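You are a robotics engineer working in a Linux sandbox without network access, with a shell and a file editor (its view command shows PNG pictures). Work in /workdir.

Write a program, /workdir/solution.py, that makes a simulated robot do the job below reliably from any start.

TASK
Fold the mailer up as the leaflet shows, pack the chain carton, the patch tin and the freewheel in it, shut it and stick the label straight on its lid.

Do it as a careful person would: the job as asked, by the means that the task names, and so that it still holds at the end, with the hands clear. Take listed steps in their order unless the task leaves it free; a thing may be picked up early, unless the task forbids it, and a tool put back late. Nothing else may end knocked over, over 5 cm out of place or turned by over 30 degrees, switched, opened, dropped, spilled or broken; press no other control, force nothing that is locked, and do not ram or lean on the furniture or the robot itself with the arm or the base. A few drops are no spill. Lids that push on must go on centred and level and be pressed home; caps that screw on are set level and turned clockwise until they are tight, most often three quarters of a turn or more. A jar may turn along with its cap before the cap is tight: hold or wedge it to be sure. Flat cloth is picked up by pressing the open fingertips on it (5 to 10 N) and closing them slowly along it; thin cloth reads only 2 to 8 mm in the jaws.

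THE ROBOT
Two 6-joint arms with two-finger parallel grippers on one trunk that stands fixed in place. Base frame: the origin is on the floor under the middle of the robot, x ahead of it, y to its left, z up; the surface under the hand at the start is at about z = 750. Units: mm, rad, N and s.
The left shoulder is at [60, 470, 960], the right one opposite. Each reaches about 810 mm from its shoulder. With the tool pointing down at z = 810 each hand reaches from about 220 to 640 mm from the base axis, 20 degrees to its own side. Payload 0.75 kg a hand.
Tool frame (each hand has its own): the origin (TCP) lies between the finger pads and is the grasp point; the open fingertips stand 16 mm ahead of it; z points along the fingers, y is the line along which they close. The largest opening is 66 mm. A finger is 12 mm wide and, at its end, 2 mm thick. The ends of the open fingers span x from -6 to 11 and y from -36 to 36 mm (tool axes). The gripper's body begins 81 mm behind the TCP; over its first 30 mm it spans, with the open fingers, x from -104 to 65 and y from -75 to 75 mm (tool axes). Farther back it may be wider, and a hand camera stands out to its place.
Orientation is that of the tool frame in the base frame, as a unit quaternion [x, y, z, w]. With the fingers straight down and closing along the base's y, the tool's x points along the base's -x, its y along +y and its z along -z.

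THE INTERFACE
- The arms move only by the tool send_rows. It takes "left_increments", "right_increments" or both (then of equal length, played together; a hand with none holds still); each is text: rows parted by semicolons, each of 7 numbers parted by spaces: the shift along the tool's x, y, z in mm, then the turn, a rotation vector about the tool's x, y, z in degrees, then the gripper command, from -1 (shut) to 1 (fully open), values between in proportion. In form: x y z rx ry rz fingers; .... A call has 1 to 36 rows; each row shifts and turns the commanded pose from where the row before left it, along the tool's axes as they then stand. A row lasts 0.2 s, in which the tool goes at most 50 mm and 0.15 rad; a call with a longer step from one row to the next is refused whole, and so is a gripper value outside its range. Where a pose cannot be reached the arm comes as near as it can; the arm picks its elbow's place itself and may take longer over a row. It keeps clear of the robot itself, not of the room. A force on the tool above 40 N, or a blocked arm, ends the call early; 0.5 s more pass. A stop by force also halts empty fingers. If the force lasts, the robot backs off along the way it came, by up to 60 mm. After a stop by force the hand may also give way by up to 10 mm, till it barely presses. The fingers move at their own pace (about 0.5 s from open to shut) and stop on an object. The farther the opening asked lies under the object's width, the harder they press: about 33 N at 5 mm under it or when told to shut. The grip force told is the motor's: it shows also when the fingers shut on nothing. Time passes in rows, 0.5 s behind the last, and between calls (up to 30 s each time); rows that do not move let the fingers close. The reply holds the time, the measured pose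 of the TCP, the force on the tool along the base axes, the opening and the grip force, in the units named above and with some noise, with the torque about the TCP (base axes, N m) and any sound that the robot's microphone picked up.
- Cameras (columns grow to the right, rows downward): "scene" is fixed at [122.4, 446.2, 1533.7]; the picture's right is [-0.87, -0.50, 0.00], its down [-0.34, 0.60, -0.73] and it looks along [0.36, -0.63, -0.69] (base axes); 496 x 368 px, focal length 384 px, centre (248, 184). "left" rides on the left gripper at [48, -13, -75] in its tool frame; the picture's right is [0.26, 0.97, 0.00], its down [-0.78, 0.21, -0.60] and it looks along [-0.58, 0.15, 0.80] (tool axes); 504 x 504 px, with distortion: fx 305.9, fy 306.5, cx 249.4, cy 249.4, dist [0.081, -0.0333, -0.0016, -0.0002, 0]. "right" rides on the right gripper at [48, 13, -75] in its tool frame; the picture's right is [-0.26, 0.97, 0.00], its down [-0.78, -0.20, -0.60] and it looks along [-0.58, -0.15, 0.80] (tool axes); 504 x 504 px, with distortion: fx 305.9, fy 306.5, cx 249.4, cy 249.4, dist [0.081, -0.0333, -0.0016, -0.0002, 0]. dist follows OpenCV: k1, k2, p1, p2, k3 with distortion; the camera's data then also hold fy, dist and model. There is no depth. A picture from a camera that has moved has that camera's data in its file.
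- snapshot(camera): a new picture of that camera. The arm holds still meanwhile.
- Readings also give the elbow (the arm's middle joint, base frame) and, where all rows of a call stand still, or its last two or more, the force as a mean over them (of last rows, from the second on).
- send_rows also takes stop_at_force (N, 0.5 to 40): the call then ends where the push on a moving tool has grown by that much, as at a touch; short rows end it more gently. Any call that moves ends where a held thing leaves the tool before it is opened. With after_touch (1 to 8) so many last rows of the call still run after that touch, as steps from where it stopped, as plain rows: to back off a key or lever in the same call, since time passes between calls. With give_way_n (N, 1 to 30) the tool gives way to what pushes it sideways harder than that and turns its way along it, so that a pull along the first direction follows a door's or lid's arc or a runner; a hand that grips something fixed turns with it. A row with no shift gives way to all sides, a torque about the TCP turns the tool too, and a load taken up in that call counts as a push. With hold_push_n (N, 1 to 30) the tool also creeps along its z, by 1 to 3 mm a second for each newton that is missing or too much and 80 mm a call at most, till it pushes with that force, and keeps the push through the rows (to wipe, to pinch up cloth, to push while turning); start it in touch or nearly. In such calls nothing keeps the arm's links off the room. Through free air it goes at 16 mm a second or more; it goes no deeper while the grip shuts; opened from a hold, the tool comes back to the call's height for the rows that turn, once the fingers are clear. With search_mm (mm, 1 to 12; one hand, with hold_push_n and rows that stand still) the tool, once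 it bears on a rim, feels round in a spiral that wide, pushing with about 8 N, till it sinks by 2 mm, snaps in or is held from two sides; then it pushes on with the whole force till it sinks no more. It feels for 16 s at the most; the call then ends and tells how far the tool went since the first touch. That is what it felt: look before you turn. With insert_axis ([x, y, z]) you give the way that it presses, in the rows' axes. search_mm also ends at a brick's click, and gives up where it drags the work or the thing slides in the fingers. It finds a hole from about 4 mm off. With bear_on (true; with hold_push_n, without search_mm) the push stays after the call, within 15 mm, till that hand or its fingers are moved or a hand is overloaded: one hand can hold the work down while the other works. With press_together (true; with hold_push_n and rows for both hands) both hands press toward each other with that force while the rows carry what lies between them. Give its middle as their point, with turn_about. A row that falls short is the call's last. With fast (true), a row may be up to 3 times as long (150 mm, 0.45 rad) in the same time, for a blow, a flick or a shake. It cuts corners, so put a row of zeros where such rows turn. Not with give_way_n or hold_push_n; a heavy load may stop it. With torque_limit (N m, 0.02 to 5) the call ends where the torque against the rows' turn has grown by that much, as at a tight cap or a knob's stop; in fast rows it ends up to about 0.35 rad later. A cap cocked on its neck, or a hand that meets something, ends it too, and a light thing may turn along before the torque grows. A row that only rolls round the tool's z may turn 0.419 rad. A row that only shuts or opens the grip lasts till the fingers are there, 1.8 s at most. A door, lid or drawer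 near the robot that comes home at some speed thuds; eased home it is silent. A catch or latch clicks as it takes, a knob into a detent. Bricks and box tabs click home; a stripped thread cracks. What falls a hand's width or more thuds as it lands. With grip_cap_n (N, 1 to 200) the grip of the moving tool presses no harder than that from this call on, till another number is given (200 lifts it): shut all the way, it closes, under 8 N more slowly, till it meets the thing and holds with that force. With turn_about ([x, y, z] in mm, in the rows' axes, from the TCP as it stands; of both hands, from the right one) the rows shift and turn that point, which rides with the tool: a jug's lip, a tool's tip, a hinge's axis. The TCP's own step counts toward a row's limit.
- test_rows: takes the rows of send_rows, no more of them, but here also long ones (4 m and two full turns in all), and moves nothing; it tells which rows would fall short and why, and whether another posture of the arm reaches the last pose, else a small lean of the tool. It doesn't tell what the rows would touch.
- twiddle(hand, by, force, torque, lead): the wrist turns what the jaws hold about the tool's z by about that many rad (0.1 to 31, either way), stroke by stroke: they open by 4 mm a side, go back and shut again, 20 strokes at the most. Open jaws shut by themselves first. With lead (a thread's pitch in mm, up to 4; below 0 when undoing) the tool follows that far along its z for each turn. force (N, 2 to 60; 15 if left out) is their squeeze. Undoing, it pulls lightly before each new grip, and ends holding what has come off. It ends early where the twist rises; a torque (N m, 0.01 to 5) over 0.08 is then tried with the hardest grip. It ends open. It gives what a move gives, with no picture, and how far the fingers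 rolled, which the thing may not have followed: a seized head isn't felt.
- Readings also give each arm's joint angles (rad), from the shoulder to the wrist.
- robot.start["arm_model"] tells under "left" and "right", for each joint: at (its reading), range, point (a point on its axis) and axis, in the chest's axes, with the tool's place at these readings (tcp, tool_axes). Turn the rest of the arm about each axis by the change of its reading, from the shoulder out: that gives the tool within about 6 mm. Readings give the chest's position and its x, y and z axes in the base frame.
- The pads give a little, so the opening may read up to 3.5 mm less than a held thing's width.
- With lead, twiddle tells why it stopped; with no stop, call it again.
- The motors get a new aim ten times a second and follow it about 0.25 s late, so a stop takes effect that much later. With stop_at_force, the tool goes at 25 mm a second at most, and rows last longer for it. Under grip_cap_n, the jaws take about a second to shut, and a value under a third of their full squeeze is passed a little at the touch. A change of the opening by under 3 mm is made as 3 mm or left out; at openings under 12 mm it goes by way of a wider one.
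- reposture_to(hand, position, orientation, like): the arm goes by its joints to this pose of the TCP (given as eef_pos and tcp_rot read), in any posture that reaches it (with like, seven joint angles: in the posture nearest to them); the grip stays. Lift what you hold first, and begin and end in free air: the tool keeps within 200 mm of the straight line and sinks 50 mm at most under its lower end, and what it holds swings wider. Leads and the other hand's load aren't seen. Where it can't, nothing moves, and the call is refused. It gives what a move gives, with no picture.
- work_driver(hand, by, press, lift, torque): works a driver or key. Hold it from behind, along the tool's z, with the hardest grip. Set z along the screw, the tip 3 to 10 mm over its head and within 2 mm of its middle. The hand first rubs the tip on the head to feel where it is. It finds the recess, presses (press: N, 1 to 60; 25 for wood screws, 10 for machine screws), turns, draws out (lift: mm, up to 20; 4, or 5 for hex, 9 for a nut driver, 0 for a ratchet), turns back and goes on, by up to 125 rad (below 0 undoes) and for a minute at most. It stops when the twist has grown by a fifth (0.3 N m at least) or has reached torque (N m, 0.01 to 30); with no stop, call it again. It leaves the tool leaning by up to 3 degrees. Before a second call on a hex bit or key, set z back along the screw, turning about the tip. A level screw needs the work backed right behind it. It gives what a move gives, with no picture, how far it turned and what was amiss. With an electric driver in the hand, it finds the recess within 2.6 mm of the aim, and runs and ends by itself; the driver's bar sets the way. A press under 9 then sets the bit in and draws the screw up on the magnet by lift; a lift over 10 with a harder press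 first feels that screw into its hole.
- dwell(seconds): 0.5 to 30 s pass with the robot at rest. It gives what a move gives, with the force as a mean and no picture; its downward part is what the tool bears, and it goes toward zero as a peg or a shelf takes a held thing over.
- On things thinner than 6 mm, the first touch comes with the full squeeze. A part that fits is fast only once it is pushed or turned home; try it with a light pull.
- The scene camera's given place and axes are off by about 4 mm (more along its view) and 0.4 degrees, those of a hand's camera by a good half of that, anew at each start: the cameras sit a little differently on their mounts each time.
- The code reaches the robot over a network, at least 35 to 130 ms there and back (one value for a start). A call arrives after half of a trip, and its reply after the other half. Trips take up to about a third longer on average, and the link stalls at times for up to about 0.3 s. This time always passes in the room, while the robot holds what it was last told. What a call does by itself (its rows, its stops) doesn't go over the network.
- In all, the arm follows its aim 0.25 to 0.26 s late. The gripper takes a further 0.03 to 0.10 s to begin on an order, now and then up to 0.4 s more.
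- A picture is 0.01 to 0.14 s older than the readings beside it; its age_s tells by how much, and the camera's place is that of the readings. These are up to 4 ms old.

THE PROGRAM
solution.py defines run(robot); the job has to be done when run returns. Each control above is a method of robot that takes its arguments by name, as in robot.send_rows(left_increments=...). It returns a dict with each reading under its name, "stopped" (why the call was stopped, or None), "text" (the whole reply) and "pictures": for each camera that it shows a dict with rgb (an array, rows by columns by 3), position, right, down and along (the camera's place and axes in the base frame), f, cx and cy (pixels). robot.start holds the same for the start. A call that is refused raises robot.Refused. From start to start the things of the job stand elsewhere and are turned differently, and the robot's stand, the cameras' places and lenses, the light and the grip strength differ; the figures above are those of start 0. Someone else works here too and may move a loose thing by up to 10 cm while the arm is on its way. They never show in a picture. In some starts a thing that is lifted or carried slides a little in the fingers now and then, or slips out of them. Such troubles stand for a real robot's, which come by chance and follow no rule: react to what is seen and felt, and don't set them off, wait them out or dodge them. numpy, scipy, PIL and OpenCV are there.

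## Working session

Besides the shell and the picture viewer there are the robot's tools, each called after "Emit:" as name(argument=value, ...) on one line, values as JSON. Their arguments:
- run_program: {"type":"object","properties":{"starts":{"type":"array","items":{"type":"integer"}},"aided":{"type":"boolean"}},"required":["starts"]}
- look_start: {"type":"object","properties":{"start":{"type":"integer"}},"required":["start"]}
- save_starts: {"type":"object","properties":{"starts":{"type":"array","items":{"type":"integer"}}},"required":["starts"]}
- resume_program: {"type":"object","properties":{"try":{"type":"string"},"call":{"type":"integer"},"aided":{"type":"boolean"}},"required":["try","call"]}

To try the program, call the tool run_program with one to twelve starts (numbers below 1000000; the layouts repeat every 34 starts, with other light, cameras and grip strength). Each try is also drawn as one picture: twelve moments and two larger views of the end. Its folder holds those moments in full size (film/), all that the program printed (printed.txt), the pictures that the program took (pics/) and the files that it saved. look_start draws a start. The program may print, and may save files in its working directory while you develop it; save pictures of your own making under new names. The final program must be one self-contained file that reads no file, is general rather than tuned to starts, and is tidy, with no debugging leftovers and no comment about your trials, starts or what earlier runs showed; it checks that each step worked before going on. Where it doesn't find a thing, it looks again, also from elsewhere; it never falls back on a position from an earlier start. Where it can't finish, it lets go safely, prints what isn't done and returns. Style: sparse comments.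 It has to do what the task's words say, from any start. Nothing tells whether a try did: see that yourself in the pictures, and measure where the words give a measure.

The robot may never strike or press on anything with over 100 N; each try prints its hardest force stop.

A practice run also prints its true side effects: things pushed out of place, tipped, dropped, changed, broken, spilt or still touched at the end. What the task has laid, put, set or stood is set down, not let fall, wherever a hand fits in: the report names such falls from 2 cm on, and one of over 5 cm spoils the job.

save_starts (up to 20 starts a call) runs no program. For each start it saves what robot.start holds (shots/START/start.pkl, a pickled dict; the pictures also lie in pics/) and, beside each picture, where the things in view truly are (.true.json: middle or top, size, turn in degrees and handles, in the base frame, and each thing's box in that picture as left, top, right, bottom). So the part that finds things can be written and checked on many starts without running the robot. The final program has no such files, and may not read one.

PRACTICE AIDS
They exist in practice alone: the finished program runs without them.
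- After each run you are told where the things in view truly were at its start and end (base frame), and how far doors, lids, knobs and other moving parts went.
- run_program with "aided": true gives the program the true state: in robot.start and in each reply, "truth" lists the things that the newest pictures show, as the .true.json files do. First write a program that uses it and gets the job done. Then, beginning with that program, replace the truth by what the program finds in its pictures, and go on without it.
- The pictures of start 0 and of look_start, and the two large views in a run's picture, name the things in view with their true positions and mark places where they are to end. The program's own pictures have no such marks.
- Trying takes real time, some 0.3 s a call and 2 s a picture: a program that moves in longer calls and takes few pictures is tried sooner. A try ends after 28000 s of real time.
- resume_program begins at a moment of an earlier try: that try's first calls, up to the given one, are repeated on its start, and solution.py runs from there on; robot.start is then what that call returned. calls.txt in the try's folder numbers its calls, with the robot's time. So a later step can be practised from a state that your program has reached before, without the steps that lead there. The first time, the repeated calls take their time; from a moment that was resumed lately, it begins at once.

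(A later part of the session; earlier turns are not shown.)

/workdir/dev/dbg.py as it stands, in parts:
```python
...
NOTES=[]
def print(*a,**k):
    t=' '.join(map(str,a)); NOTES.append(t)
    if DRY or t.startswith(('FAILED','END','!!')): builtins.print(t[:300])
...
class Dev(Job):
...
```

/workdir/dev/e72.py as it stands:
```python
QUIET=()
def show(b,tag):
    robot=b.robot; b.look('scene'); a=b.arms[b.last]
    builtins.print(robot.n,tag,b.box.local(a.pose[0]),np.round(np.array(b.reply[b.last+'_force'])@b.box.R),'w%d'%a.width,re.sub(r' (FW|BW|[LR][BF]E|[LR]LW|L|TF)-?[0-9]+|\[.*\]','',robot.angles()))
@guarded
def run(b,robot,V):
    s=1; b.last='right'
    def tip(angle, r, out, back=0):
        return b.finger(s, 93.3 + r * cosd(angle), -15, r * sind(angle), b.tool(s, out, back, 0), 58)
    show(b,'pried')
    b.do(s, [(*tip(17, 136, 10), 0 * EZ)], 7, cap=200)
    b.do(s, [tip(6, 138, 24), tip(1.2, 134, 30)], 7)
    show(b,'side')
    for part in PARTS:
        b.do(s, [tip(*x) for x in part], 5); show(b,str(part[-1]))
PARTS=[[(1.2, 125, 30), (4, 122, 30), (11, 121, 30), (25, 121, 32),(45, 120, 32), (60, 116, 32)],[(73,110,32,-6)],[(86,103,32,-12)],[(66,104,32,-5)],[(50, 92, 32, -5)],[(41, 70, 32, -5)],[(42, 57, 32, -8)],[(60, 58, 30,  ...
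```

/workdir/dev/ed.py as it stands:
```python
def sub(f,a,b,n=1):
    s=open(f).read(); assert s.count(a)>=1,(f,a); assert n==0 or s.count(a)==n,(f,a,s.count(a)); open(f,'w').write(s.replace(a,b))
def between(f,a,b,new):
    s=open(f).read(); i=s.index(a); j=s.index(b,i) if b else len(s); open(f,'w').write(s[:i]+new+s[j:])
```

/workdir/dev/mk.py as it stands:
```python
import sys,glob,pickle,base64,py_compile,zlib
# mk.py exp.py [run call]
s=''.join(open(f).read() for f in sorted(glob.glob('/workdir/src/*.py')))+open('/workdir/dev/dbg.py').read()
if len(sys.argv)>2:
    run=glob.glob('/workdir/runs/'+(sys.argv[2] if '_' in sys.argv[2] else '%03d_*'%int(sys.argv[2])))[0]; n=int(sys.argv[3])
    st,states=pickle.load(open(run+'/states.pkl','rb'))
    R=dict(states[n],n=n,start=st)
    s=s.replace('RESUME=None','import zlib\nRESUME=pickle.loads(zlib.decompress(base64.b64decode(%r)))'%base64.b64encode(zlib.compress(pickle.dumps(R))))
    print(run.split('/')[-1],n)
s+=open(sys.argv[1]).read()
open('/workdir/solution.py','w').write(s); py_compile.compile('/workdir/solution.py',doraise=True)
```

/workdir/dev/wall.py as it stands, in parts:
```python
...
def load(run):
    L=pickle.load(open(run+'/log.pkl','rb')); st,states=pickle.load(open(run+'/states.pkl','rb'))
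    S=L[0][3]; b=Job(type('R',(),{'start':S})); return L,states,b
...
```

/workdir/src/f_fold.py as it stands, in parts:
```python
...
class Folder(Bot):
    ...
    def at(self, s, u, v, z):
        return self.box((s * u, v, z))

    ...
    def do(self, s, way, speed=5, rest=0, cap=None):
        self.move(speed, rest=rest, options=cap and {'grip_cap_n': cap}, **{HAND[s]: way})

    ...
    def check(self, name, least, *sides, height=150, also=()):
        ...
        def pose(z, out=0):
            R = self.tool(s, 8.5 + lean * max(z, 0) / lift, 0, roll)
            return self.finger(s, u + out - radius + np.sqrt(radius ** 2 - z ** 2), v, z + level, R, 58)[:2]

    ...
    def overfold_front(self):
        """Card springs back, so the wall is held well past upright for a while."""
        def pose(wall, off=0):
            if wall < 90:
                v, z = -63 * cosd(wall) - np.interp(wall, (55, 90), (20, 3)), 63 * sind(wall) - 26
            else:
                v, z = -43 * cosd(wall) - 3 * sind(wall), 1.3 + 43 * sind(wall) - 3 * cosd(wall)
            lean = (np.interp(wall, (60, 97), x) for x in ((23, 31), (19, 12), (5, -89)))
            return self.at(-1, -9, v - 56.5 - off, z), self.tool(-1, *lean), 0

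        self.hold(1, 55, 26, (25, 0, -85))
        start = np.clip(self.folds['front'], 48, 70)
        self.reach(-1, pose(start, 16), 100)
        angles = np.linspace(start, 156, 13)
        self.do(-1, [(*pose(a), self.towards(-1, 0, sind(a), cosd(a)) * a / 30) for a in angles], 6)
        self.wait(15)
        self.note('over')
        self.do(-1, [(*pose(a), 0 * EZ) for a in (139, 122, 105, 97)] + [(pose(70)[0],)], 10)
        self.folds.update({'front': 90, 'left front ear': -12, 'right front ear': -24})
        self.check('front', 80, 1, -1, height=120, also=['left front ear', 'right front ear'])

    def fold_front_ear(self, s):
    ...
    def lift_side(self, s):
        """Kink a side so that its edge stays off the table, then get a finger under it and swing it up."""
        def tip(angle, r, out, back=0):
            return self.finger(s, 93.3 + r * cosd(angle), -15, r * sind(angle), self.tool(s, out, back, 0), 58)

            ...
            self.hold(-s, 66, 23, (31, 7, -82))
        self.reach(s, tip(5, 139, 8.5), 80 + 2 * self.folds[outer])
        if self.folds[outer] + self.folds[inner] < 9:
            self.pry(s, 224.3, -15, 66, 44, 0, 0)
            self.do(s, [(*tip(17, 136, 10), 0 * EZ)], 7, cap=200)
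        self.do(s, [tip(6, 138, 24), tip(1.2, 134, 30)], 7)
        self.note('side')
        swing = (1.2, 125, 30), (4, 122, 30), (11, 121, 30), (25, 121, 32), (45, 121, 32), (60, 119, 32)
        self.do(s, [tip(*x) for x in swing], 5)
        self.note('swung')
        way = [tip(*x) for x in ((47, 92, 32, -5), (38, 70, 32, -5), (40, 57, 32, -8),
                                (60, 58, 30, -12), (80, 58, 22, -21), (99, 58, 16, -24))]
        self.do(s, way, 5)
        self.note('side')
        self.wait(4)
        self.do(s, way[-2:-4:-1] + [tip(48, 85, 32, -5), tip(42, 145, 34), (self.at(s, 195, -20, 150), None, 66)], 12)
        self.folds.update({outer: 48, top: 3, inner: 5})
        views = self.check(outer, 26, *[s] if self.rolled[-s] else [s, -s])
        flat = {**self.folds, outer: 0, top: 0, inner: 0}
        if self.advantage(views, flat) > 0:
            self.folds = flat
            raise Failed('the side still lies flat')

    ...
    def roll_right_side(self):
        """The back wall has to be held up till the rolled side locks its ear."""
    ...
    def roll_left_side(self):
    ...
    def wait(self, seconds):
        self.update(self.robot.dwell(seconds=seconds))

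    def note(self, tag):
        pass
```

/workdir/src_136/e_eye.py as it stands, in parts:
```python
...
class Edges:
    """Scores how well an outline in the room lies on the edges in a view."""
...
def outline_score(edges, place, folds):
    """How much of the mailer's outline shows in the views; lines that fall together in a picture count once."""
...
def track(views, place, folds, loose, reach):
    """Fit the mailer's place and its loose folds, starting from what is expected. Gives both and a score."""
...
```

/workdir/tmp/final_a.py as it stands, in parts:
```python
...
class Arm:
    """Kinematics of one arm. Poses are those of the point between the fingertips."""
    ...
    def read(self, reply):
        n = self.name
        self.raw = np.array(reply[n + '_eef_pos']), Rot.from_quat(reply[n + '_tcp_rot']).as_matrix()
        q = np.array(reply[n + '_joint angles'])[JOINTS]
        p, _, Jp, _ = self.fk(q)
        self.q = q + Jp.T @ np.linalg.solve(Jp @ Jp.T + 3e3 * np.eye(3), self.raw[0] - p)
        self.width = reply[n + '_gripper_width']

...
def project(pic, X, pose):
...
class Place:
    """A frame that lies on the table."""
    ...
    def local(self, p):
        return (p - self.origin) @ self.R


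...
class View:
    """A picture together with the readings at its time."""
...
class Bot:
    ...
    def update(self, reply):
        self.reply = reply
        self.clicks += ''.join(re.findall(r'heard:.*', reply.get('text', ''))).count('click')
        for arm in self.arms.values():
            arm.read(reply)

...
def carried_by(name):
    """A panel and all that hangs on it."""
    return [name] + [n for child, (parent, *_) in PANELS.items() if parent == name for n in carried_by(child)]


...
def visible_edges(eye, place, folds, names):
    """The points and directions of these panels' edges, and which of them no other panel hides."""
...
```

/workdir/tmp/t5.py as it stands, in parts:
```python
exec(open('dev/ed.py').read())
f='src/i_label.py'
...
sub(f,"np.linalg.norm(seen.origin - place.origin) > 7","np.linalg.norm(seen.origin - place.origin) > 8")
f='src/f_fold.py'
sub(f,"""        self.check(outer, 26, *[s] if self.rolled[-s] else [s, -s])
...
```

```bash
cd /workdir && sed -i '$d' dev/e72.py && cat >> dev/e72.py <<'E'
PARTS=[[(1.2, 125, 30), (4, 122, 30), (11, 121, 30), (25, 121, 32),(45, 121, 32), (60, 119, 32)],[(45,121,34),(29,121,42)],[(19,100,45)],[(12,76,45)],[(11,58,45)],[(25,57,40,-4)],[(42, 57, 32, -8)],[(60, 58, 30, -12), (80, 58, 22, -21), (99, 58, 16, -24)]]
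E
python dev/mk.py dev/e72.py 137_start312 211; cat dev/e52.py dev/dry.py | head -90
```

```text
137_start312 211
@guarded
def run(b,robot,V):
    b.box=DRY; b.arms['left'].goal=vec(*PARK); b.arms['right'].goal=vec(*PARK)
    def t(f,*a):
        try: f(*a)
        except Failed as e:
            import traceback; print('FAILED',f.__name__,a,e,[f.name for f in traceback.extract_tb(e.__traceback__)][2:4])
            for h,arm in b.arms.items(): arm.goal=vec(*STAND_BY); arm.opening=66; arm.push=0*EZ
    t(b.fold_back_ear,1)
    t(b.fold_back_ear,-1)
    t(b.raise_front)
    t(b.overfold_front)
    t(b.fold_front_ear,-1)
    t(b.fold_front_ear,1)
    t(b.lift_side,1)
    t(b.roll_right_side)
    t(b.lift_side,-1)
    t(b.roll_left_side)
    t(b.bend_lid_back)
    t(b.shut)
# kinematic dry run of solution.py: reach, slab, table and hand-hand clearance
import sys,io,contextlib,traceback
g={}; exec(open('/workdir/dev/geo.py').read(),g)
s={'__name__':'sol'}; exec(compile(open('/workdir/solution.py').read(),'/workdir/solution.py','exec'),s); np=s['np']
seen={}; RP=[]
def play(self,paths,options=None):
    where=[f.lineno for f in traceback.extract_stack() if f.filename.endswith('solution.py') and f.name not in ('move','go','swing','hop','do','reach','sense','stand_by','check')][-1]
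    stack=[f.name for f in traceback.extract_stack()]; where=(where,[f.lineno for f in traceback.extract_stack() if f.name=='run'][-1])
    for i in range(max(map(len,paths.values()))):
        for h,p in paths.items():
            a=self.arms[h]; q,a.opening,a.push=p[min(i,len(p)-1)]; a.goal=a.q=q.copy(); a.width=max(a.opening,2.6)
        o=g['clear'](getattr(self,'box',None) or g['Place'](2000,0,0),self.folds,**{h:(*a.pose,a.opening) for h,a in self.arms.items()})
        for k,d in o.items():
            if (k[1]=='table' or k[1] in g['PANELS']) and ((k[0][2]=='f' and (k[1]=='table' or 'reach' not in stack or k[0][0] not in [h[0] for h in paths] or i<9)) or d>(1 if k[0][2]=='f' else 6)): continue
            if ':' in k[1] and d>12: continue
            seen.setdefault(where,{})[k]=min(d,seen.get(where,{}).get(k,99))
        RP.append((where,*self.arms['right'].pose,self.arms['right'].opening))
    return None
s['Bot'].play=play; s['DRY']=s['Place'](float(sys.argv[2]),float(sys.argv[3]),np.radians(float(sys.argv[4]) if len(sys.argv)>4 else -90)) if len(sys.argv)>3 else True; s['Log'].save=lambda self:None
S=g['start'](int(sys.argv[1]) if len(sys.argv)>1 else 19)
import json,glob
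for f in glob.glob('/workdir/shots/%d/pics/*scene.true.json'%(int(sys.argv[1]) if len(sys.argv)>1 else 19)):
    t=json.load(open(f)); TR=t if isinstance(t,list) else [v for v in t.values() if isinstance(v,list)][0]
if not s['RESUME']: S['truth']=TR
class Fake:
    start=dict(S); Refused=Exception
    def __getattr__(self,n): return lambda **k: dict(S)
if s['RESUME']: Fake.start={'pictures':{}}; s['RESUME']['start']['pictures']=S['pictures']
s['Bot'].update=lambda self,r:None
buf=io.StringIO()
try:
  with contextlib.redirect_stdout(buf): s['run'](Fake())
except Exception as e: print('EXC',repr(e),traceback.extract_tb(e.__traceback__)[-1][1:3])
for l in buf.getvalue().split('\n'):
    if 'FAILED' in l or 'DRY' in l: print(l)
L=open('/workdir/solution.py').read().split('\n')
done=set()
for w,o in seen.items():
  key=g['fmt'](dict(sorted(o.items(),key=lambda x:x[1])[:3]))
  if key not in done: done.add(key); print('DRY',L[w[1]-1].strip()[:44],'|',L[w[0]-1].strip()[:34],'->',g['fmt'](dict(sorted(o.items(),key=lambda x:x[1])[:3])))

import pickle; pickle.dump([(L[w[1]-1].strip()[4:]+' '+L[w[0]-1].strip()[5:30],*r) for w,*r in RP],open('/workdir/tmp/rp.pkl','wb'))
```

Emit:
resume_program(try="136_start312", call=205, aided=true)

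```text
start 312: the program ran to its end; ended at 617 s after 20 calls; force stops 0; side effects: spares box is still touched; spares box right side is still touched; picture: runs/140_start312/film.png
truly, at the start (base frame, mm): mailer middle [386.0, -155.0, 751.0], turned -93.0 degrees; chain carton middle [546.0, 124.0, 759.0], turned -148.0 degrees; mailer inside top [390.0, -155.0, 753.0], turned -93.0 degrees; patch tin middle [636.0, 250.0, 758.0], turned 63.0 degrees; freewheel middle [388.0, 163.0, 758.0], turned -174.0 degrees; label middle [401.0, -515.0, 825.0], turned -99.0 degrees; mailer left inner wall middle [396.0, 39.0, 751.0], turned to 0.0 degrees (shut 90.0, open 0.0); mailer left wall top middle [394.0, 5.0, 751.0], turned to 0.0 degrees (shut 90.0, open 0.0); mailer left front ear middle [305.0, -36.0, 751.0], turned to -0.0 degrees (shut 90.0, open 0.0); mailer left outer wall middle [392.0, -30.0, 751.0], turned to -0.0 degrees (shut 90.0, open 0.0); mailer left back ear middle [478.0, -45.0, 751.0], turned to 0.0 degrees (shut 90.0, open 0.0); mailer front wall middle [298.0, -150.0, 751.0], turned to 0.0 degrees (shut 90.0, open 0.0); mailer right front ear middle [293.0, -265.0, 751.0], turned to -0.0 degrees (shut 90.0, open 0.0); mailer right outer wall middle [379.0, -280.0, 751.0], turned to -0.0 degrees (shut 90.0, open 0.0); mailer back wall middle [474.0, -159.0, 751.0], turned to -0.0 degrees (shut 90.0, open 0.0); mailer right wall top middle [377.0, -315.0, 751.0], turned to 0.0 degrees (shut 90.0, open 0.0)
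truly, at the end (base frame, mm): mailer middle [354.0, -28.0, 751.0], turned -90.0 degrees; chain carton middle [439.0, 292.0, 759.0], turned 179.0 degrees; mailer inside top [358.0, -28.0, 753.0], turned -90.0 degrees; patch tin middle [636.0, 250.0, 758.0], turned 63.0 degrees; freewheel middle [555.0, 279.0, 758.0], turned -164.0 degrees; label middle [401.0, -515.0, 825.0], turned -99.0 degrees; mailer right inner wall middle [355.0, -106.0, 849.0], turned to 23.2 degrees (shut 90.0, open 0.0); mailer right wall top middle [355.0, -120.0, 818.0], turned to 1.2 degrees (shut 90.0, open 0.0); mailer right front ear middle [320.0, -109.0, 783.0], turned to 111.5 degrees (shut 90.0, open 0.0); mailer left outer wall middle [354.0, 97.0, 752.0], turned to 0.2 degrees (shut 90.0, open 0.0); mailer right outer wall middle [355.0, -121.0, 783.0], turned to 91.0 degrees (shut 90.0, open 0.0); mailer left front ear middle [322.0, 62.0, 783.0], turned to 89.9 degrees (shut 90.0, open 0.0); mailer left back ear middle [441.0, 57.0, 776.0], turned to 101.7 degrees (shut 90.0, open 0.0); mailer left wall top middle [354.0, 132.0, 752.0], turned to -0.1 degrees (shut 90.0, open 0.0); mailer front wall middle [297.0, -28.0, 783.0], turned to 87.7 degrees (shut 90.0, open 0.0); mailer back wall middle [443.0, -28.0, 751.0], turned to 0.0 degrees (shut 90.0, open 0.0)
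truly, parts that move: mailer left inner wall turns from 90 (shut) to 0 (open) degrees: 0 at the start, 0 to 0 on the way, -0 at the end; mailer left wall top turns from 90 (shut) to 0 (open) degrees: 0 at the start, -0.1 to 0 on the way, -0.1 at the end; mailer left front ear turns from 90 (shut) to 0 (open) degrees: -0 at the start, -0 to 90 on the way, 89.9 at the end; mailer left outer wall turns from 90 (shut) to 0 (open) degrees: -0 at the start, -0 to 0.2 on the way, 0.2 at the end; mailer left back ear turns from 90 (shut) to 0 (open) degrees: 0 at the start, 0 to 101.8 on the way, 101.7 at the end; mailer front wall turns from 90 (shut) to 0 (open) degrees: 0 at the start, 0 to 88.1 on the way, 87.7 at the end; mailer right front ear turns from 90 (shut) to 0 (open) degrees: -0 at the start, -0 to 111.5 on the way, 111.5 at the end; mailer right outer wall turns from 90 (shut) to 0 (open) degrees: -0 at the start, -0.1 to 91 on the way, 91 at the end
212 pried [178.  -12.5  54.5] [14. -9.  8.] w39  RIW52 RWT3
215 side [197.3 -11.5  17.4] [-2.  1.  3.] w58  RIW22
217 (60, 119, 32) [124.3 -11.9 116.9] [ 1. -1. -5.] w58  RIW42 ROW37 RWT9
219 (29, 121, 42) [172.7 -12.7  78.5] [-3.  1.  3.] w58  RIW26 ROW18 RWT2
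221 (19, 100, 45) [162.7 -12.9  52.1] [ 1. -3.  4.] w58  RIW24 ROW14
223 (12, 76, 45) [143.4 -12.9  36.4] [ 3. -6.  5.] w58  RIW24 ROW14
225 (11, 58, 45) [126.1 -11.7  31.1] [ 4. -6.  4.] w58  RIW23 ROW16
227 (25, 57, 40, -4) [119.7 -13.3  39.8] [-3.  7. -8.] w58  RIW23 ROW28
229 (42, 57, 32, -8) [109.1 -13.6  50.3] [ 2.  0. -7.] w58  RIW23 ROW42
231 (99, 58, 16, -24) [ 60.9 -11.6  62.1] [19. -9.  9.] w59  RIW23 ROW91
END 231 616.5 [354 -28 751 y-90 t0] FW88 LBE102 LFE90 RIW23 ROW91
```

```bash
cd /workdir && python - <<'E'
exec(open('dev/ed.py').read())
between('src/f_fold.py',"        self.do(s, [tip(*x) for x in swing], 5)","        self.folds.update({outer: 48","""        self.do(s, [tip(*x) for x in swing], 5)
        self.note('swung')
        # A fingertip that slid down the raised card would drag it along, so the card is let down first
        under = (45, 121, 34), (29, 121, 42), (19, 100, 44), (12, 76, 44), (11, 58, 44), (25, 57, 40, -4)
        self.do(s, [tip(*x) for x in under], 7)
        self.note('under')
        way = [tip(*x) for x in ((40, 57, 32, -8), (60, 58, 30, -12), (80, 58, 22, -21), (99, 58, 16, -24))]
        self.do(s, way, 5)
        self.note('side')
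        self.wait(4)
        self.do(s, way[-2:-4:-1] + [tip(48, 85, 32, -5), tip(42, 145, 34), (self.at(s, 195, -20, 150), None, 66)], 12)
""")
sub('src/f_fold.py',"self.check(outer, 26,","self.check(outer, 22,")
E
python dev/mk.py dev/e52.py; for a in "345 -25 -90" "322 10 -90" "360 -40 -95" "330 -25 -85"; do echo == $a; python dev/dry.py 19 $a | grep -i "lift_side\|FAILED\|EXC"; done
python - <<'E'
import glob,pickle,re
for f in sorted(glob.glob('runs/12[13]_*')+glob.glob('runs/13[27]_*')):
    t=open(f+'/notes.txt').read().split('\n'); st=pickle.load(open(f+'/states.pkl','rb'))[1]
    o=[]
    for i,l in enumerate(t):
        if ' over l' in l and 'ear' not in l:
            n=int(t[i+1].split()[0]); o.append('%s>%d'%(re.search(r'FW\d+',l).group(0) if 'FW' in l else '?',st[n]['mem']['folds']['front']))
    fw=[re.search(r'FW(\d+)',l).group(1) for l in t if re.search('ear over|closed r .2|upright|squeezed',l) and 'FW' in l]
    print(f[5:],' '.join(o),' '.join(fw),end=' | ')
E
```

```text
== 345 -25 -90
== 322 10 -90
== 360 -40 -95
FAILED fold_back_ear (1,) the left hand cannot reach [442. -47. 790.] ['hold', 'reach']
FAILED roll_right_side () the left hand cannot reach [446.  45. 793.] ['raise_back', 'do']
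DRY t(b.lift_side,-1) | self.reach(s, (p + 12 * EZ, self.t -> r:mount|right inner -8
DRY t(b.lift_side,-1) | self.do(s, [(p,), pushing(-push *  -> r:mount|right inner -18 r:body|right inner 3 r:rail|right inner 5
== 330 -25 -85
121_start204 FW154>93 FW89>90 FW89>90 FW89>90 85 83 88 | 121_start213 FW154>92 FW89>90 FW89>90 FW89>90 83 85 88 | 121_start215 FW154>93 FW89>90 FW89>90 FW89>90 83 85 | 121_start216 FW154>93 FW90>90 FW90>90 FW90>90 86 84 | 121_start217 FW154>93 FW89>90 FW89>90 FW89>90 85 84 89 88 | 121_start218 FW150>91 FW89>90 FW89>90 FW89>90 85 82 | 121_start219 FW154>92 FW89>90 FW89>90 FW89>90 83 84 | 121_start220 FW153>78 FW155>78 FW156>79 FW156>78  | 121_start221 FW150>91 FW89>90 FW89>90 FW89>90 84 86 | 121_start232 FW153>92 FW89>90 FW89>90 FW89>90 85 85 89 | 121_start236 FW152>92 FW89>90 FW89>90 FW89>90 83 85 89 | 121_start237 FW153>88 FW89>90 FW89>90 FW89>90 84 85 89 89 | 123_start254 FW156>93 FW89>90 FW89>90 FW89>90 84 84 89 88 | 123_start256 FW155>91 FW89>90 FW89>90 FW89>90 85 86 90 | 123_start257 FW150>91 FW89>90 FW89>90 FW89>90 84 84 89 88 | 123_start258 FW152>92 FW89>90 FW89>90 FW89>90 84 83 88 | 123_start259 FW150>90 FW89>90 FW89>90 FW89>90 84 85 | 123_start260 FW157>94 FW89>90 FW89>90 FW89>90 84 84 89 89 | 123_start261 FW155>94 83 83 87 83 83 86 | 123_start262 FW151>91 FW89>90 FW89>90 FW90>90 85 84 | 123_start263 FW153>93 FW89>90 FW89>90 FW89>90 84 85 89 | 123_start264 FW151>92 86 84 | 123_start265 FW155>93 84 86 91 89 92 92 86 92 92 92 92 92 90 92 92 | 123_start266 FW153>91 84 83 | 132_start256 FW156>93 FW89>90 FW89>90 FW89>90 85 85 90 88 | 132_start257 FW149>90 FW89>90 FW89>90 FW89>90 84 86 88 | 132_start262 FW154>93 FW89>90 FW89>90 FW89>90 85 86 | 132_start264 FW151>91 FW89>90 FW89>90 FW89>90 85 85 | 132_start265 FW156>94 FW90>90 FW90>90 FW90>90 84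 86 92 91 | 132_start266 FW155>93 FW89>90 FW89>90 FW89>90 85 83 | 132_start267 FW153>93 FW89>90 FW89>90 FW89>90 86 83 | 132_start268 FW153>93 FW89>90 FW89>90 FW89>90 84 84 88 88 | 132_start269 FW157>95 85 86 | 132_start270 FW154>91 FW89>90 FW89>90 FW89>90 84 85 90 89 | 132_start271 FW152>90 FW89>90 FW89>90 FW89>90 84 84 89 | 132_start278 FW155>91 FW90>90 FW90>90 FW90>90 82 86 | 137_start310 FW153>79 FW152>78 FW154>78 FW155>92 FW89>90 FW89>90 FW89>90 85 84 88 | 137_start311 FW150>91 FW89>90 FW89>90 FW89>90 85 85 90 88 | 137_start312 FW156>94 FW89>90 FW89>90 FW89>90 84 84 89 89 | 
```

```bash
cd /workdir && cat dev/replay.py; sed -n 1,140p src/e_eye.py
```

```text
# replay.py srcdir run : feed logged replies to a build and dump the calls it makes
import sys,glob,pickle,os,io,contextlib
src=''.join(open(f).read() for f in sorted(glob.glob('/workdir/%s/*.py'%sys.argv[1])))+open('/workdir/dev/dbg.py').read()+open('/workdir/dev/e48.py').read()
s={'__name__':'sol'}; exec(compile(src,'sol','exec'),s); s['Log'].save=lambda self:None; s['Log'].keep=lambda self:None
log=pickle.load(open(glob.glob('/workdir/runs/'+sys.argv[2])[0]+'/log.pkl','rb')); calls=[]
class Stop(BaseException): pass
class Fake:
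    start=log[0][3]
    class Refused(Exception): pass
    def __getattr__(self,n):
        def f(**k):
            calls.append((n,k)); i=len(calls)
            if i>=len(log) or log[i][1]!=n or k.get('camera')!=log[i][2].get('camera'): raise Stop
            return log[i][3]
        return f
try: s['run'](Fake())
except Stop: print('stopped at',len(calls))
same=[c==(l[1],l[2]) for c,l in zip(calls,log[1:])]
print(len(calls),len(log)-1,'first diff from log',same.index(False)+1 if False in same else None)
pickle.dump(calls,open('/workdir/tmp/calls_%s.pkl'%sys.argv[1],'wb'))


def grid(xs, ys):
    return np.stack(np.meshgrid(xs, ys), -1).astype(float)


def round_rectangle(length, width, *offsets):
    """Pairs of points along a rectangle, each offset outwards from it."""
    pairs = []
    for n, half in ((vec(1, 0), (length / 2, width / 2)), (vec(0, 1), (width / 2, length / 2))):
        for t in np.linspace(5 - half[1], half[1] - 5, int(half[1] / 3)):
            pairs += [[s * (n * (half[0] + d) + n[::-1] * t) for d in pair] for s in (-1, 1) for pair in offsets]
    return np.array(pairs)


def round_circle(*radii):
    return np.array([[r * vec(cosd(a), sind(a)) for r in pair] for a in range(0, 360, 10) for pair in radii])


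def coloured(channel, least):
    def mask(logs):
        found = (logs[..., channel] - logs[..., 0] > least) & (logs.argmax(2) == channel)
        return cv2.morphologyEx(found.astype(np.uint8), cv2.MORPH_CLOSE, np.ones((11, 11), np.uint8))
    return mask


def brass(logs):
    return 2 * logs[..., 0] - logs[..., 2]


def white(logs):
    return 2.5 * logs[..., 2]


def bright(logs):
    return 2 * logs[..., 0]


def red(logs):
    return logs[..., 0]


# name: turns to try, then for finding and for fitting: what stands out, and pairs of points where it does and doesn't
PATTERNS = {
    'chain carton': (range(0, 180, 10), coloured(2, .25), round_rectangle(100, 52, (-7, 14)),
                     red, round_rectangle(91, 42.6, (0, -3), (0, 3))),
    'patch tin': (range(0, 180, 10), coloured(1, .22), round_rectangle(70, 40, (-6, 14)),
                  red, round_rectangle(63, 32.8, (0, -3), (0, 3))),
    'freewheel': ([0], brass, round_circle((21, 28.5), (21, 27)),
                  brass, round_circle((23, 26.5), (19.5, 16))),
    'label': (range(-80, 91, 10), white, round_rectangle(85, 60, (-4, 6)),
              bright, round_rectangle(85, 60, (-1.5, 1.5)))}


def match(view, image, pairs, plane, reach, turns, step):
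    """How well a pattern fits at best in a plane (origin, axes), and its own origin and axes there."""
    k, m = int(reach / step), int(np.linalg.norm(pairs, axis=2).max() / step) + 1
    axis, size, (origin, R) = np.arange(-k - m, k + m + 1) * step, 2 * k + 1, plane
    flat = view.flatten(image, origin + grid(axis, axis) @ R[:, :2].T)
    best = -np.inf, None
    for turn in turns:
        score = np.zeros((size, size), np.float32)
        for (i, j), (a, b) in np.round(pairs @ rot(EZ, turn)[:2, :2].T / step).astype(int) + m:
            score += np.nan_to_num(np.clip(flat[j:j + size, i:i + size] - flat[b:b + size, a:a + size], -1, 1))
        j, i = np.unravel_index(cv2.GaussianBlur(score, (0, 0), 1).argmax(), score.shape)
        if score[j, i] / len(pairs) > best[0]:
            best = score[j, i] / len(pairs), (origin + R @ vec(i - k, j - k, 0) * step, R @ rot(EZ, turn))
    return best


def find_in_plane(view, name, plane, reach):
    turns, coarse, outline, fine, lines = PATTERNS[name]
    score, plane = match(view, coarse(view.logs), outline, plane, reach, turns, 3)
    if score < .4:
        return 0, plane
    fit, plane = match(view, fine(view.logs), lines, plane, 10, np.arange(-12, 13) if turns[1:] else [0], .7)
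    return score + fit, plane


def find_pattern(view, name, z, around, reach):
    """How well a thing whose top is at height z shows in a view, and its place."""
    score, (origin, R) = find_in_plane(view, name, (around((0, 0, z)), around.R), reach)
    return score, Place(*origin[:2], np.arctan2(R[1, 0], R[0, 0]))


def table_colours(views, xs, ys):
    """Warmth and brightness of a grid on the table in each view, measured from those of the wood."""
    points, colours = Place(0, 0, 0).flat(grid(xs, ys), 0), []
    for view in views:
        warmth, blue = (view.flatten(x, points) for x in (view.logs[..., 0] - view.logs[..., 2], view.logs[..., 2]))
        seen = ~np.isnan(blue) & (xs < 600)
        if seen.sum() > 200:
            wood = seen & (warmth > np.percentile(warmth[seen], 80) - .15)
            colours.append((warmth - np.median(warmth[wood]), blue - np.median(blue[wood])))
    return np.array(colours).swapaxes(0, 1)


def table_end(views, xs, ys):
    """The row of a grid at which the wood ends."""
    warmth, blue = table_colours(views, xs, ys)
    wood, seen = ((np.abs(warmth) < .17) & (blue > -.4)).any(0).sum(1), (~np.isnan(blue)).any(0).sum(1)
    beyond = np.convolve(wood < .25 * seen + 1, np.ones(3))[2:] == 3
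    beyond[:wood.argmax()] = False
    return np.append(ys[beyond], ys[-1])[0]


def room_behind(views, things):
    """How far back the table is free of the white leaflet behind the working spot."""
    xs, ys = np.arange(280, 720, 3), np.arange(-105, 280, 3)
    warmth, blue = table_colours(views, xs, ys)
    paper = ((warmth < -.3) & (blue > .5)).any(0) & (ys < 85)[:, None] & (xs > 600)
    for thing in things:
        paper &= np.linalg.norm(grid(xs, ys) - thing.origin[:2], axis=2) > 75
    paper = cv2.morphologyEx(paper.astype(np.uint8), cv2.MORPH_OPEN, np.ones((9, 3), np.uint8))
    return np.append(xs[paper.any(0)], xs[-1])[0]


FOLD_RANGES = {'front': (0, 104), 'back': (0, 100), 'lid': (-51, 94), 'flap': (-15, 121), 'ear': (-45, 130),
               'outer': (0, 91), 'top': (0, 100), 'inner': (0, 100), 'wing': (-15, 130)}


class Edges:
    """Scores how well an outline in the room lies on the edges in a view."""

    def __init__(self, view, blur=1.0):
        self.pic, self.pose = view.pic, view.pose
        blue, warmth = view.logs[..., 2], view.logs[..., 0] - view.logs[..., 2]
        hand = ((warmth < .2) & (blue < np.log(105))).astype(np.uint8)
        kernel = np.ones((7, 7), np.uint8)
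        hand = cv2.dilate(cv2.morphologyEx(hand, cv2.MORPH_OPEN, kernel), kernel)
        self.usable = (view.free * (1 - hand)).astype(np.float32)
        slopes = [g for x in (blue, 1.5 * warmth) for g in np.gradient(cv2.GaussianBlur(x, (0, 0), blur))]
        self.slopes = np.dstack(slopes) * blur ** .7

    def score(self, points, along):
        """For arrays (candidate, point, xyz), the score of each point."""
        px = project(self.pic, points, self.pose)
        t = project(self.pic, points + along, self.pose) - px
        t /= np.linalg.norm(t, axis=-1, keepdims=True) + 1e-9
        tx, ty = t[..., 0], t[..., 1]
```

```bash
cd /workdir && sed -n 140,180p src/e_eye.py; cat > dev/fw.py <<'E'
# fw.py runs: re-fit the check after overfold_front offline
import sys,glob,pickle,re,numpy as np
src=''.join(open(f).read() for f in sorted(glob.glob('/workdir/src/*.py'))); exec(src)
def load(f,n):
    log=pickle.load(open(f+'/log.pkl','rb')); start,st=pickle.load(open(f+'/states.pkl','rb'))
    sn=[x for x in st[max(st)]['V']['senses'] if x[0]<=n][-1]; views=[]
    for m,kind,kw,rep in log:
        if n<m<=n+12 and kind=='snapshot' and kw['camera']!='scene' and len(views)<2:
            a=Arm.__new__(Arm); vars(a).update(st[m]['arms'][kw['camera']]); views.append(View(rep['pictures'][kw['camera']],a))
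    sn=[x for x in st[max(st)]['V']['senses'] if x[0]>n][0]
    return views,Place(*sn[2]),sn[3]
if __name__=='__main__':
  for f in sorted(sum((glob.glob('/workdir/runs/'+p) for p in sys.argv[1:]),[])):
    t=open(f+'/notes.txt').read().split('\n'); n=int(next(l for l in t if ' over l' in l).split()[0])
    views,box,folds=load(f,n); loose=['front','left front ear','right front ear']
    p,fo,sc=track(views,box,folds,loose,12); E=[Edges(v,1) for v in views]; E2=[Edges(v,2) for v in views]
    print(f[-8:],[int(fo[k]) for k in loose],'%.2f'%sc,p.local(box.origin)[:2].round(1),' '.join('%d'%outline_score(E,p,{**fo,'front':a}) for a in range(70,101,3)),'|',' '.join('%d'%outline_score(E2,p,{**folds,'front':a}) for a in range(70,101,3)))
E
python dev/fw.py '137_*' 121_start220 '132_start26*'
```

```text
        tx, ty = t[..., 0], t[..., 1]
        blue_y, blue_x, warm_y, warm_x = np.moveaxis(sample(self.slopes, px), -1, 0)
        across = np.hypot(blue_y * tx - blue_x * ty, warm_y * tx - warm_x * ty)
        lengthwise = np.hypot(blue_y * ty + blue_x * tx, warm_y * ty + warm_x * tx)
        return (across / (across + 2 * lengthwise + .03) - .25) * sample(self.usable, px)


def fit_place(edges, place, folds, names, reach, turn, step):
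    """The mailer's best place within a reach and a turn of the given one, and the mean score of the edges in view."""
    k = int(reach / step)
    shifts = np.c_[grid(*[np.arange(-k, k + 1) * step] * 2).reshape(-1, 2), np.zeros((2 * k + 1) ** 2)]
    outlines = []
    for e in edges:
        points, along, seen = visible_edges(e.pose[0], place, folds, names)
        outlines.append((e, points[seen] - place.origin, along[seen]))
    best = -np.inf, place, 0
    for a in np.arange(-int(turn / step * 2), int(turn / step * 2) + 1) * step / 2:
        R = rot(EZ, a).T
        scores = np.hstack([e.score(place.origin + shifts[:, None] + points @ R, along @ R)
                            for e, points, along in outlines])
        i = scores.sum(1).argmax()
        if scores[i].sum() > best[0]:
            total, count = scores[i].sum(), (scores[i] != 0).sum()
            best = total, Place(*(place.xyt + [*shifts[i, :2], np.radians(a)])), total / (count + 10)
    return best[1:]


def outline_score(edges, place, folds):
    """How much of the mailer's outline shows in the views; lines that fall together in a picture count once."""
    total = 0
    for e in edges:
        points, along, seen = visible_edges(e.pose[0], place, folds, PANELS)
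        points, along = np.vstack([(points + along * d)[seen] for d in (-2, 0, 2)]), np.vstack([along[seen]] * 3)
        cells = project(e.pic, points, e.pose) // 3 @ [1, 20000]
        _, cell, count = np.unique(cells, return_inverse=True, return_counts=True)
        total += (e.score(points[None], along)[0] / count[cell]).sum()
    return total


def track(views, place, folds, loose, reach):
    """Fit the mailer's place and its loose folds, starting from what is expected. Gives both and a score."""
start220 [78, -15, -14] 0.20 [-0.4 -2. ] 292 310 328 331 313 301 313 320 310 301 301 | 292 310 324 326 317 308 321 317 309 298 300
start262 [93, -18, -30] 0.19 [-1.4 -2.5] 257 255 253 258 261 265 280 282 285 260 252 | 266 261 268 272 275 274 283 280 279 272 265
start264 [91, -9, -27] 0.20 [ 0.9 -2. ] 277 283 287 287 289 291 303 319 297 292 281 | 278 286 290 292 299 300 307 311 302 299 287
start265 [94, -24, -34] 0.23 [-0.5 -1. ] 300 305 302 305 311 311 326 341 362 325 305 | 289 300 298 302 307 303 307 312 316 305 293
start266 [93, -20, -32] 0.19 [-1.6 -0.9] 264 265 263 268 270 280 290 300 300 275 264 | 268 271 273 279 282 285 284 288 285 276 277
start267 [93, -12, -29] 0.19 [-1.5  0.5] 254 258 259 258 259 263 273 282 284 262 260 | 269 274 271 276 279 283 290 297 296 273 280
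start268 [93, -13, -27] 0.21 [ 1.1 -2. ] 275 282 275 279 276 289 305 294 308 284 282 | 276 280 279 280 283 294 298 292 301 285 279
start269 [94, -28, -36] 0.27 [0.  0.5] 388 392 394 397 408 406 420 432 453 420 400 | 378 381 384 388 392 387 392 402 408 395 378
start310 [79, -15, -28] 0.22 [ 1.5 -1. ] 325 336 350 358 335 321 312 311 315 320 312 | 302 317 324 325 304 291 289 291 302 307 297
start311 [91, -7, -24] 0.20 [ 2. -3.] 272 272 274 274 283 286 296 306 279 277 269 | 265 269 270 269 275 283 283 295 284 282 268
start312 [76, -6, -21] 0.19 [ 1.5 -3. ] 239 262 280 269 255 248 254 254 261 244 243 | 258 283 292 289 276 268 271 269 267 263 255
```

```bash
cd /workdir && python - <<'E'
import sys; sys.argv=['x']
exec(open('dev/fw.py').read().split("if __name__")[0])
f='runs/137_start310'; n=182
views,box,folds=load(f,n); loose=['front','left front ear','right front ear']
p,fo,sc=track(views,box,folds,loose,12); ims=[]
for v in views:
    im=cv2.resize((255*(np.clip(v.pic['rgb'],0,255)/255.)**.75).astype(np.uint8)[...,::-1],None,fx=3,fy=3,interpolation=cv2.INTER_CUBIC); P=[]
    for a,c in ((79,(0,0,255)),(92,(0,255,0))):
        pts,_,seen=visible_edges(v.pose[0],p,{**fo,'front':a},carried_by('front'))
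        for x in project(v.pic,pts[seen],v.pose)*3+1: cv2.circle(im,tuple(x.astype(int)),1,c,-1); P.append(x)
    c=np.mean(P,0).astype(int); ims.append(np.pad(im,((300,300),(300,300),(0,0)))[c[1]:c[1]+600,c[0]:c[0]+600])
cv2.imwrite('tmp/m.png',np.hstack(ims))
E
```

```text
(no output)
```

View /workdir/tmp/m.png

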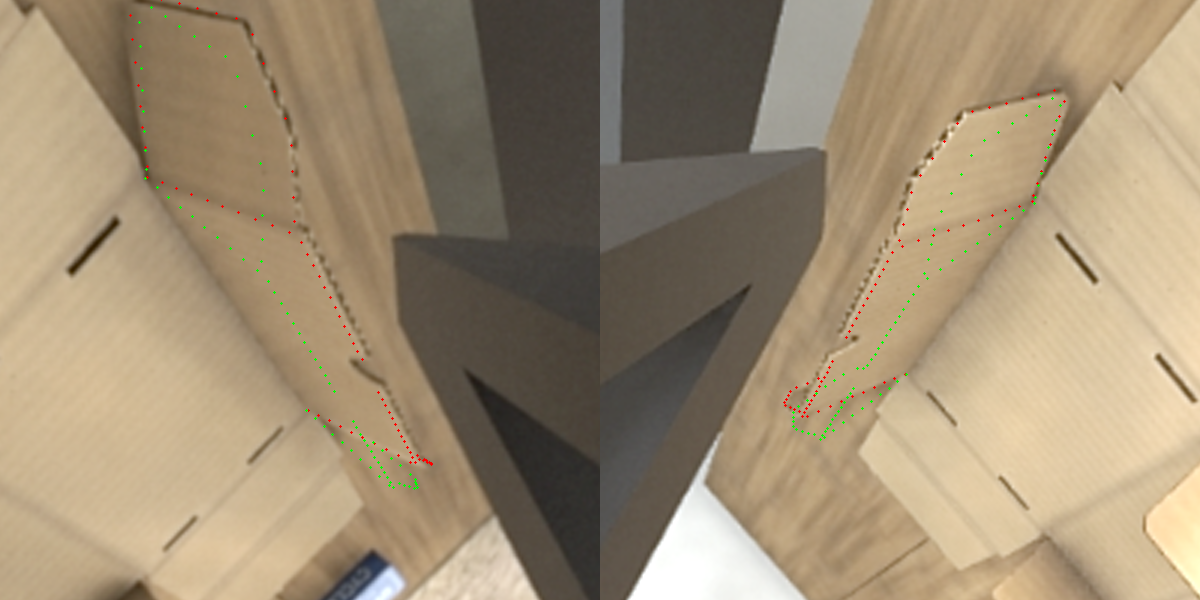

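```bash
cd /workdir && cat > dev/e73.py <<'E'
QUIET=()
_note=Dev.note
def note(b,tag,hands=None):
    _note(b,tag,hands)
    if not tag.startswith('!!'): builtins.print(re.sub(r' (LBE|RBE)\d+|e\[.*?\]','',NOTES[-1])[:130])
Dev.note=note
@guarded
def run(b,robot,V):
    for s in (-1,1): b.fold_front_ear(s)
    b.lift_side(1); b.clicks=0
    b.roll_right_side()
    b.lift_side(-1); b.clicks=0
    b.roll_left_side()
E
python dev/mk.py dev/e73.py 137_start310 195
```

```text
137_start310 195
```

Emit:
resume_program(try="137_start310", call=195, aided=true)

```text
start 310: the program ran to its end; ended at 905 s after 124 calls; force stops 0; side effects: spares box right side is still touched; spares box right inner is still touched; picture: runs/141_start310/film.png
truly, at the start (base frame, mm): mailer middle [312.0, -130.0, 751.0], turned -68.0 degrees; chain carton middle [549.0, 129.0, 759.0], turned -4.0 degrees; mailer inside top [316.0, -129.0, 753.0], turned -68.0 degrees; patch tin middle [452.0, 244.0, 758.0], turned -100.0 degrees; freewheel middle [339.0, 257.0, 758.0], turned 132.0 degrees; label middle [544.0, -439.0, 825.0], turned -117.0 degrees; mailer back wall middle [394.0, -98.0, 751.0], turned to -0.0 degrees (shut 90.0, open 0.0); mailer front wall middle [231.0, -162.0, 751.0], turned to 0.0 degrees (shut 90.0, open 0.0); mailer right outer wall middle [358.0, -246.0, 751.0], turned to -0.0 degrees (shut 90.0, open 0.0); mailer right back ear middle [435.0, -205.0, 751.0], turned to 0.0 degrees (shut 90.0, open 0.0); mailer left back ear middle [350.0, 9.0, 751.0], turned to 0.0 degrees (shut 90.0, open 0.0); mailer left inner wall middle [241.0, 51.0, 751.0], turned to 0.0 degrees (shut 90.0, open 0.0); mailer left outer wall middle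 [266.0, -14.0, 751.0], turned to -0.0 degrees (shut 90.0, open 0.0); mailer right front ear middle [274.0, -269.0, 751.0], turned to -0.0 degrees (shut 90.0, open 0.0); mailer left wall top middle [253.0, 19.0, 751.0], turned to 0.0 degrees (shut 90.0, open 0.0); mailer right wall top middle [371.0, -279.0, 751.0], turned to 0.0 degrees (shut 90.0, open 0.0)
truly, at the end (base frame, mm): mailer middle [357.0, -37.0, 751.0], turned -90.0 degrees; chain carton middle [355.0, 289.0, 759.0], turned 0.0 degrees; mailer inside top [361.0, -37.0, 753.0], turned -90.0 degrees; patch tin middle [452.0, 244.0, 758.0], turned -100.0 degrees; freewheel middle [603.0, 279.0, 758.0], turned 139.0 degrees; label middle [544.0, -439.0, 825.0], turned -117.0 degrees; mailer right front ear middle [325.0, -127.0, 782.0], turned to 89.8 degrees (shut 90.0, open 0.0); mailer right inner wall middle [357.0, -124.0, 784.0], turned to 97.5 degrees (shut 90.0, open 0.0); mailer right outer wall middle [357.0, -131.0, 783.0], turned to 90.3 degrees (shut 90.0, open 0.0); mailer right wall top middle [357.0, -127.0, 815.0], turned to 82.9 degrees (shut 90.0, open 0.0); mailer right back ear middle [389.0, -127.0, 782.0], turned to 89.8 degrees (shut 90.0, open 0.0); mailer front wall middle [300.0, -38.0, 783.0], turned to 89.2 degrees (shut 90.0, open 0.0); mailer right lid wing middle [417.0, -143.0, 870.0], turned to -1.2 degrees (shut 90.0, open 0.0); mailer back wall middle [414.0, -37.0, 783.0], turned to 89.2 degrees (shut 90.0, open 0.0); mailer lid middle [416.0, -37.0, 869.0], turned to -0.9 degrees (shut 90.0, open 0.0); mailer left wall top middle [357.0, 53.0, 815.0], turned to 88.9 degrees (shut 90.0, open 0.0)
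truly, parts that move: mailer back wall turns from 90 (shut) to 0 (open) degrees: -0 at the start, -0.1 to 89.2 on the way, 89.2 at the end; mailer front wall turns from 90 (shut) to 0 (open) degrees: 0 at the start, 0 to 152.7 on the way, 89.2 at the end; mailer right outer wall turns from 90 (shut) to 0 (open) degrees: -0 at the start, -0.1 to 91 on the way, 90.3 at the end; mailer right back ear turns from 90 (shut) to 0 (open) degrees: 0 at the start, -0.1 to 172 on the way, 89.8 at the end; mailer left back ear turns from 90 (shut) to 0 (open) degrees: 0 at the start, 0 to 172 on the way, 89.5 at the end; mailer left inner wall turns from 90 (shut) to 0 (open) degrees: 0 at the start, 0 to 111.1 on the way, 90.4 at the end; mailer left outer wall turns from 90 (shut) to 0 (open) degrees: -0 at the start, -0 to 90.5 on the way, 89.6 at the end; mailer right front ear turns from 90 (shut) to 0 (open) degrees: -0 at the start, -51 to 151.7 on the way, 89.8 at the end
1] LFE91 RFE89 RIW16 ROW83 RWT4 
258 stop l [-97.6  25.3  33.6]  F[ 1  0 22] w2 [354 -29 751 y-89 t0] LFE91 RFE89 RIW16 RLW-5 ROW83 RWT4 
260 curl r [99.6 -0.3 74.2]  F[ 9 -6  9] w55 [353 -28 751 y-89 t0] LFE91 RFE96 RIW34 RLW-5 ROW91 RWT29 
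261 eased l [-97.5  27.   35.2]  F[0 0 2] w2 [353 -28 751 y-89 t0] LFE91 RFE96 RIW32 ROW91 RWT35 
262 curl r [92.  -0.9 55.9]  F[ 5 -4  6] w56 [353 -28 751 y-89 t0] LFE91 RFE96 RIW28 ROW91 RWT87 
263 inside r [92.4  0.4 50.9]  F[ 5 -6  6] w56 [353 -28 752 y-89 t0] LFE91 RFE90 RIW32 ROW89 RWT95 
265 curl r [86.4  1.9 42.6]  F[ 3 -2  4] w53 [354 -29 752 y-89 t0] LFE91 RFE89 RIW40 ROW89 RWT98 
   tab u80.4 z2.6
   tab u87.0 z2.4
   tab u86.9 z2.4
   tab u86.9 z1.2
   tab u85.7 z1.2
283 == t796 v1 s0.21 err [-1.  -3.5 -1. ] RI-5 | [352 -35 751 y-88 t0] BW88 FW88 LFE90 RFE90 RIW99 RWT81 
286 closed l [-199.1  -13.5    4.3]  F[-18  -9  14] w56 [352 -35 751 y-88 t0] FW88 LFE90 RFE90 RIW99 RWT81 
287 pried l [-175.5  -12.6   53.8]  F[-2  2 -3] w44 [353 -35 751 y-88 t0] FW88 LFE90 LIW41 LOW3 LWT15 RFE90 RIW99 RWT81 
289 side l [-202.4  -15.    16.9]  F[1 1 2] w58 [353 -35 751 y-88 t0] FW88 LFE90 LIW18 LWT2 RFE90 RIW99 RWT81 
290 swung l [-127.2  -13.1  117.9]  F[-6 -6  1] w58 [353 -35 752 y-88 t0] FW88 LFE90 LIW34 LOW42 LWT11 RFE90 RIW99 RWT82 
291 under l [-122.2  -15.    41.4]  F[-1  1 -6] w58 [354 -35 752 y-88 t1] FW88 LFE90 LIW18 LOW29 LWT3 RFE90 RIW99 RWT82 
292 side l [-65.5  -9.7  61.1]  F[-18  -3   2] w60 [357 -38 752 y-90 t0] FW88 LFE90 LIW18 LOW90 LWT2 RFE90 RIW98 RWT82 
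297 == t840 v1 s0.18 err [-1.   1.  -1.3] LI-12 | [356 -38 751 y-89 t0] BW88 FW88 LFE91 LIW18 RFE90 RIW98 RWT82 
299 upright l [-127.5   -0.4   86.5]  F[-7 -3  2] w56 [356 -38 751 y-89 t0] LFE91 LIW23 LOW81 LWT4 RFE90 RIW98 RWT82 
301 curl l [-96.1  -4.   74.4]  F[-5 -3  6] w56 [356 -38 751 y-89 t0] LFE91 LIW42 LOW90 LWT28 RFE90 RIW98 RWT82 
302 curl l [-91.2  -3.8  55.3]  F[-7 -2  5] w56 [356 -38 751 y-89 t0] LFE91 LIW42 LOW90 LWT69 RFE90 RIW98 RWT82 
303 inside l [-92.2  -3.   48.3]  F[-6 -4  3] w56 [356 -38 751 y-89 t0] LFE91 LIW40 LOW88 LWT85 RFE90 RIW98 RWT82 
305 curl l [-85.5   0.   41.3]  F[-5 -1  2] w53 [356 -38 751 y-89 t0] LFE91 LIW41 LOW88 LWT90 RFE90 RIW98 RWT82 
   tab u75.2 z2.8
   tab u87.0 z2.4
   tab u86.9 z2.0
   tab u87.0 z1.1
   tab u85.8 z0.3
319 == t904 v1 s0.21 err [-0.5 -3.  -0.5]  | [357 -37 751 y-90 t0] BW89 FW89 LFE90 LIW90 RFE90 RIW98 RWT83 
END 319 904.0 [357 -37 751 y-90 t0] BW89 FW89 LFE90 LIW90 RBE90 RFE90 RIW98 RWT83
```

```bash
cd /workdir && python - <<'E'
exec(open('dev/ed.py').read())
sub('src/f_fold.py',"self.check('front', 80,","self.check('front', 70,")
E
python dev/final.py; python dev/unused.py; awk 'length>120' solution.py | wc -l; rm -rf src_142; cp -r src src_142
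```

```text
2153 lines
clash set() dups ['__init__'] ['Failed', 'Arm', 'Place', 'View', 'Bot', 'Edges', 'Folder', 'Closer', 'Packer', 'Labeller', 'Job']
global dups []
0
```

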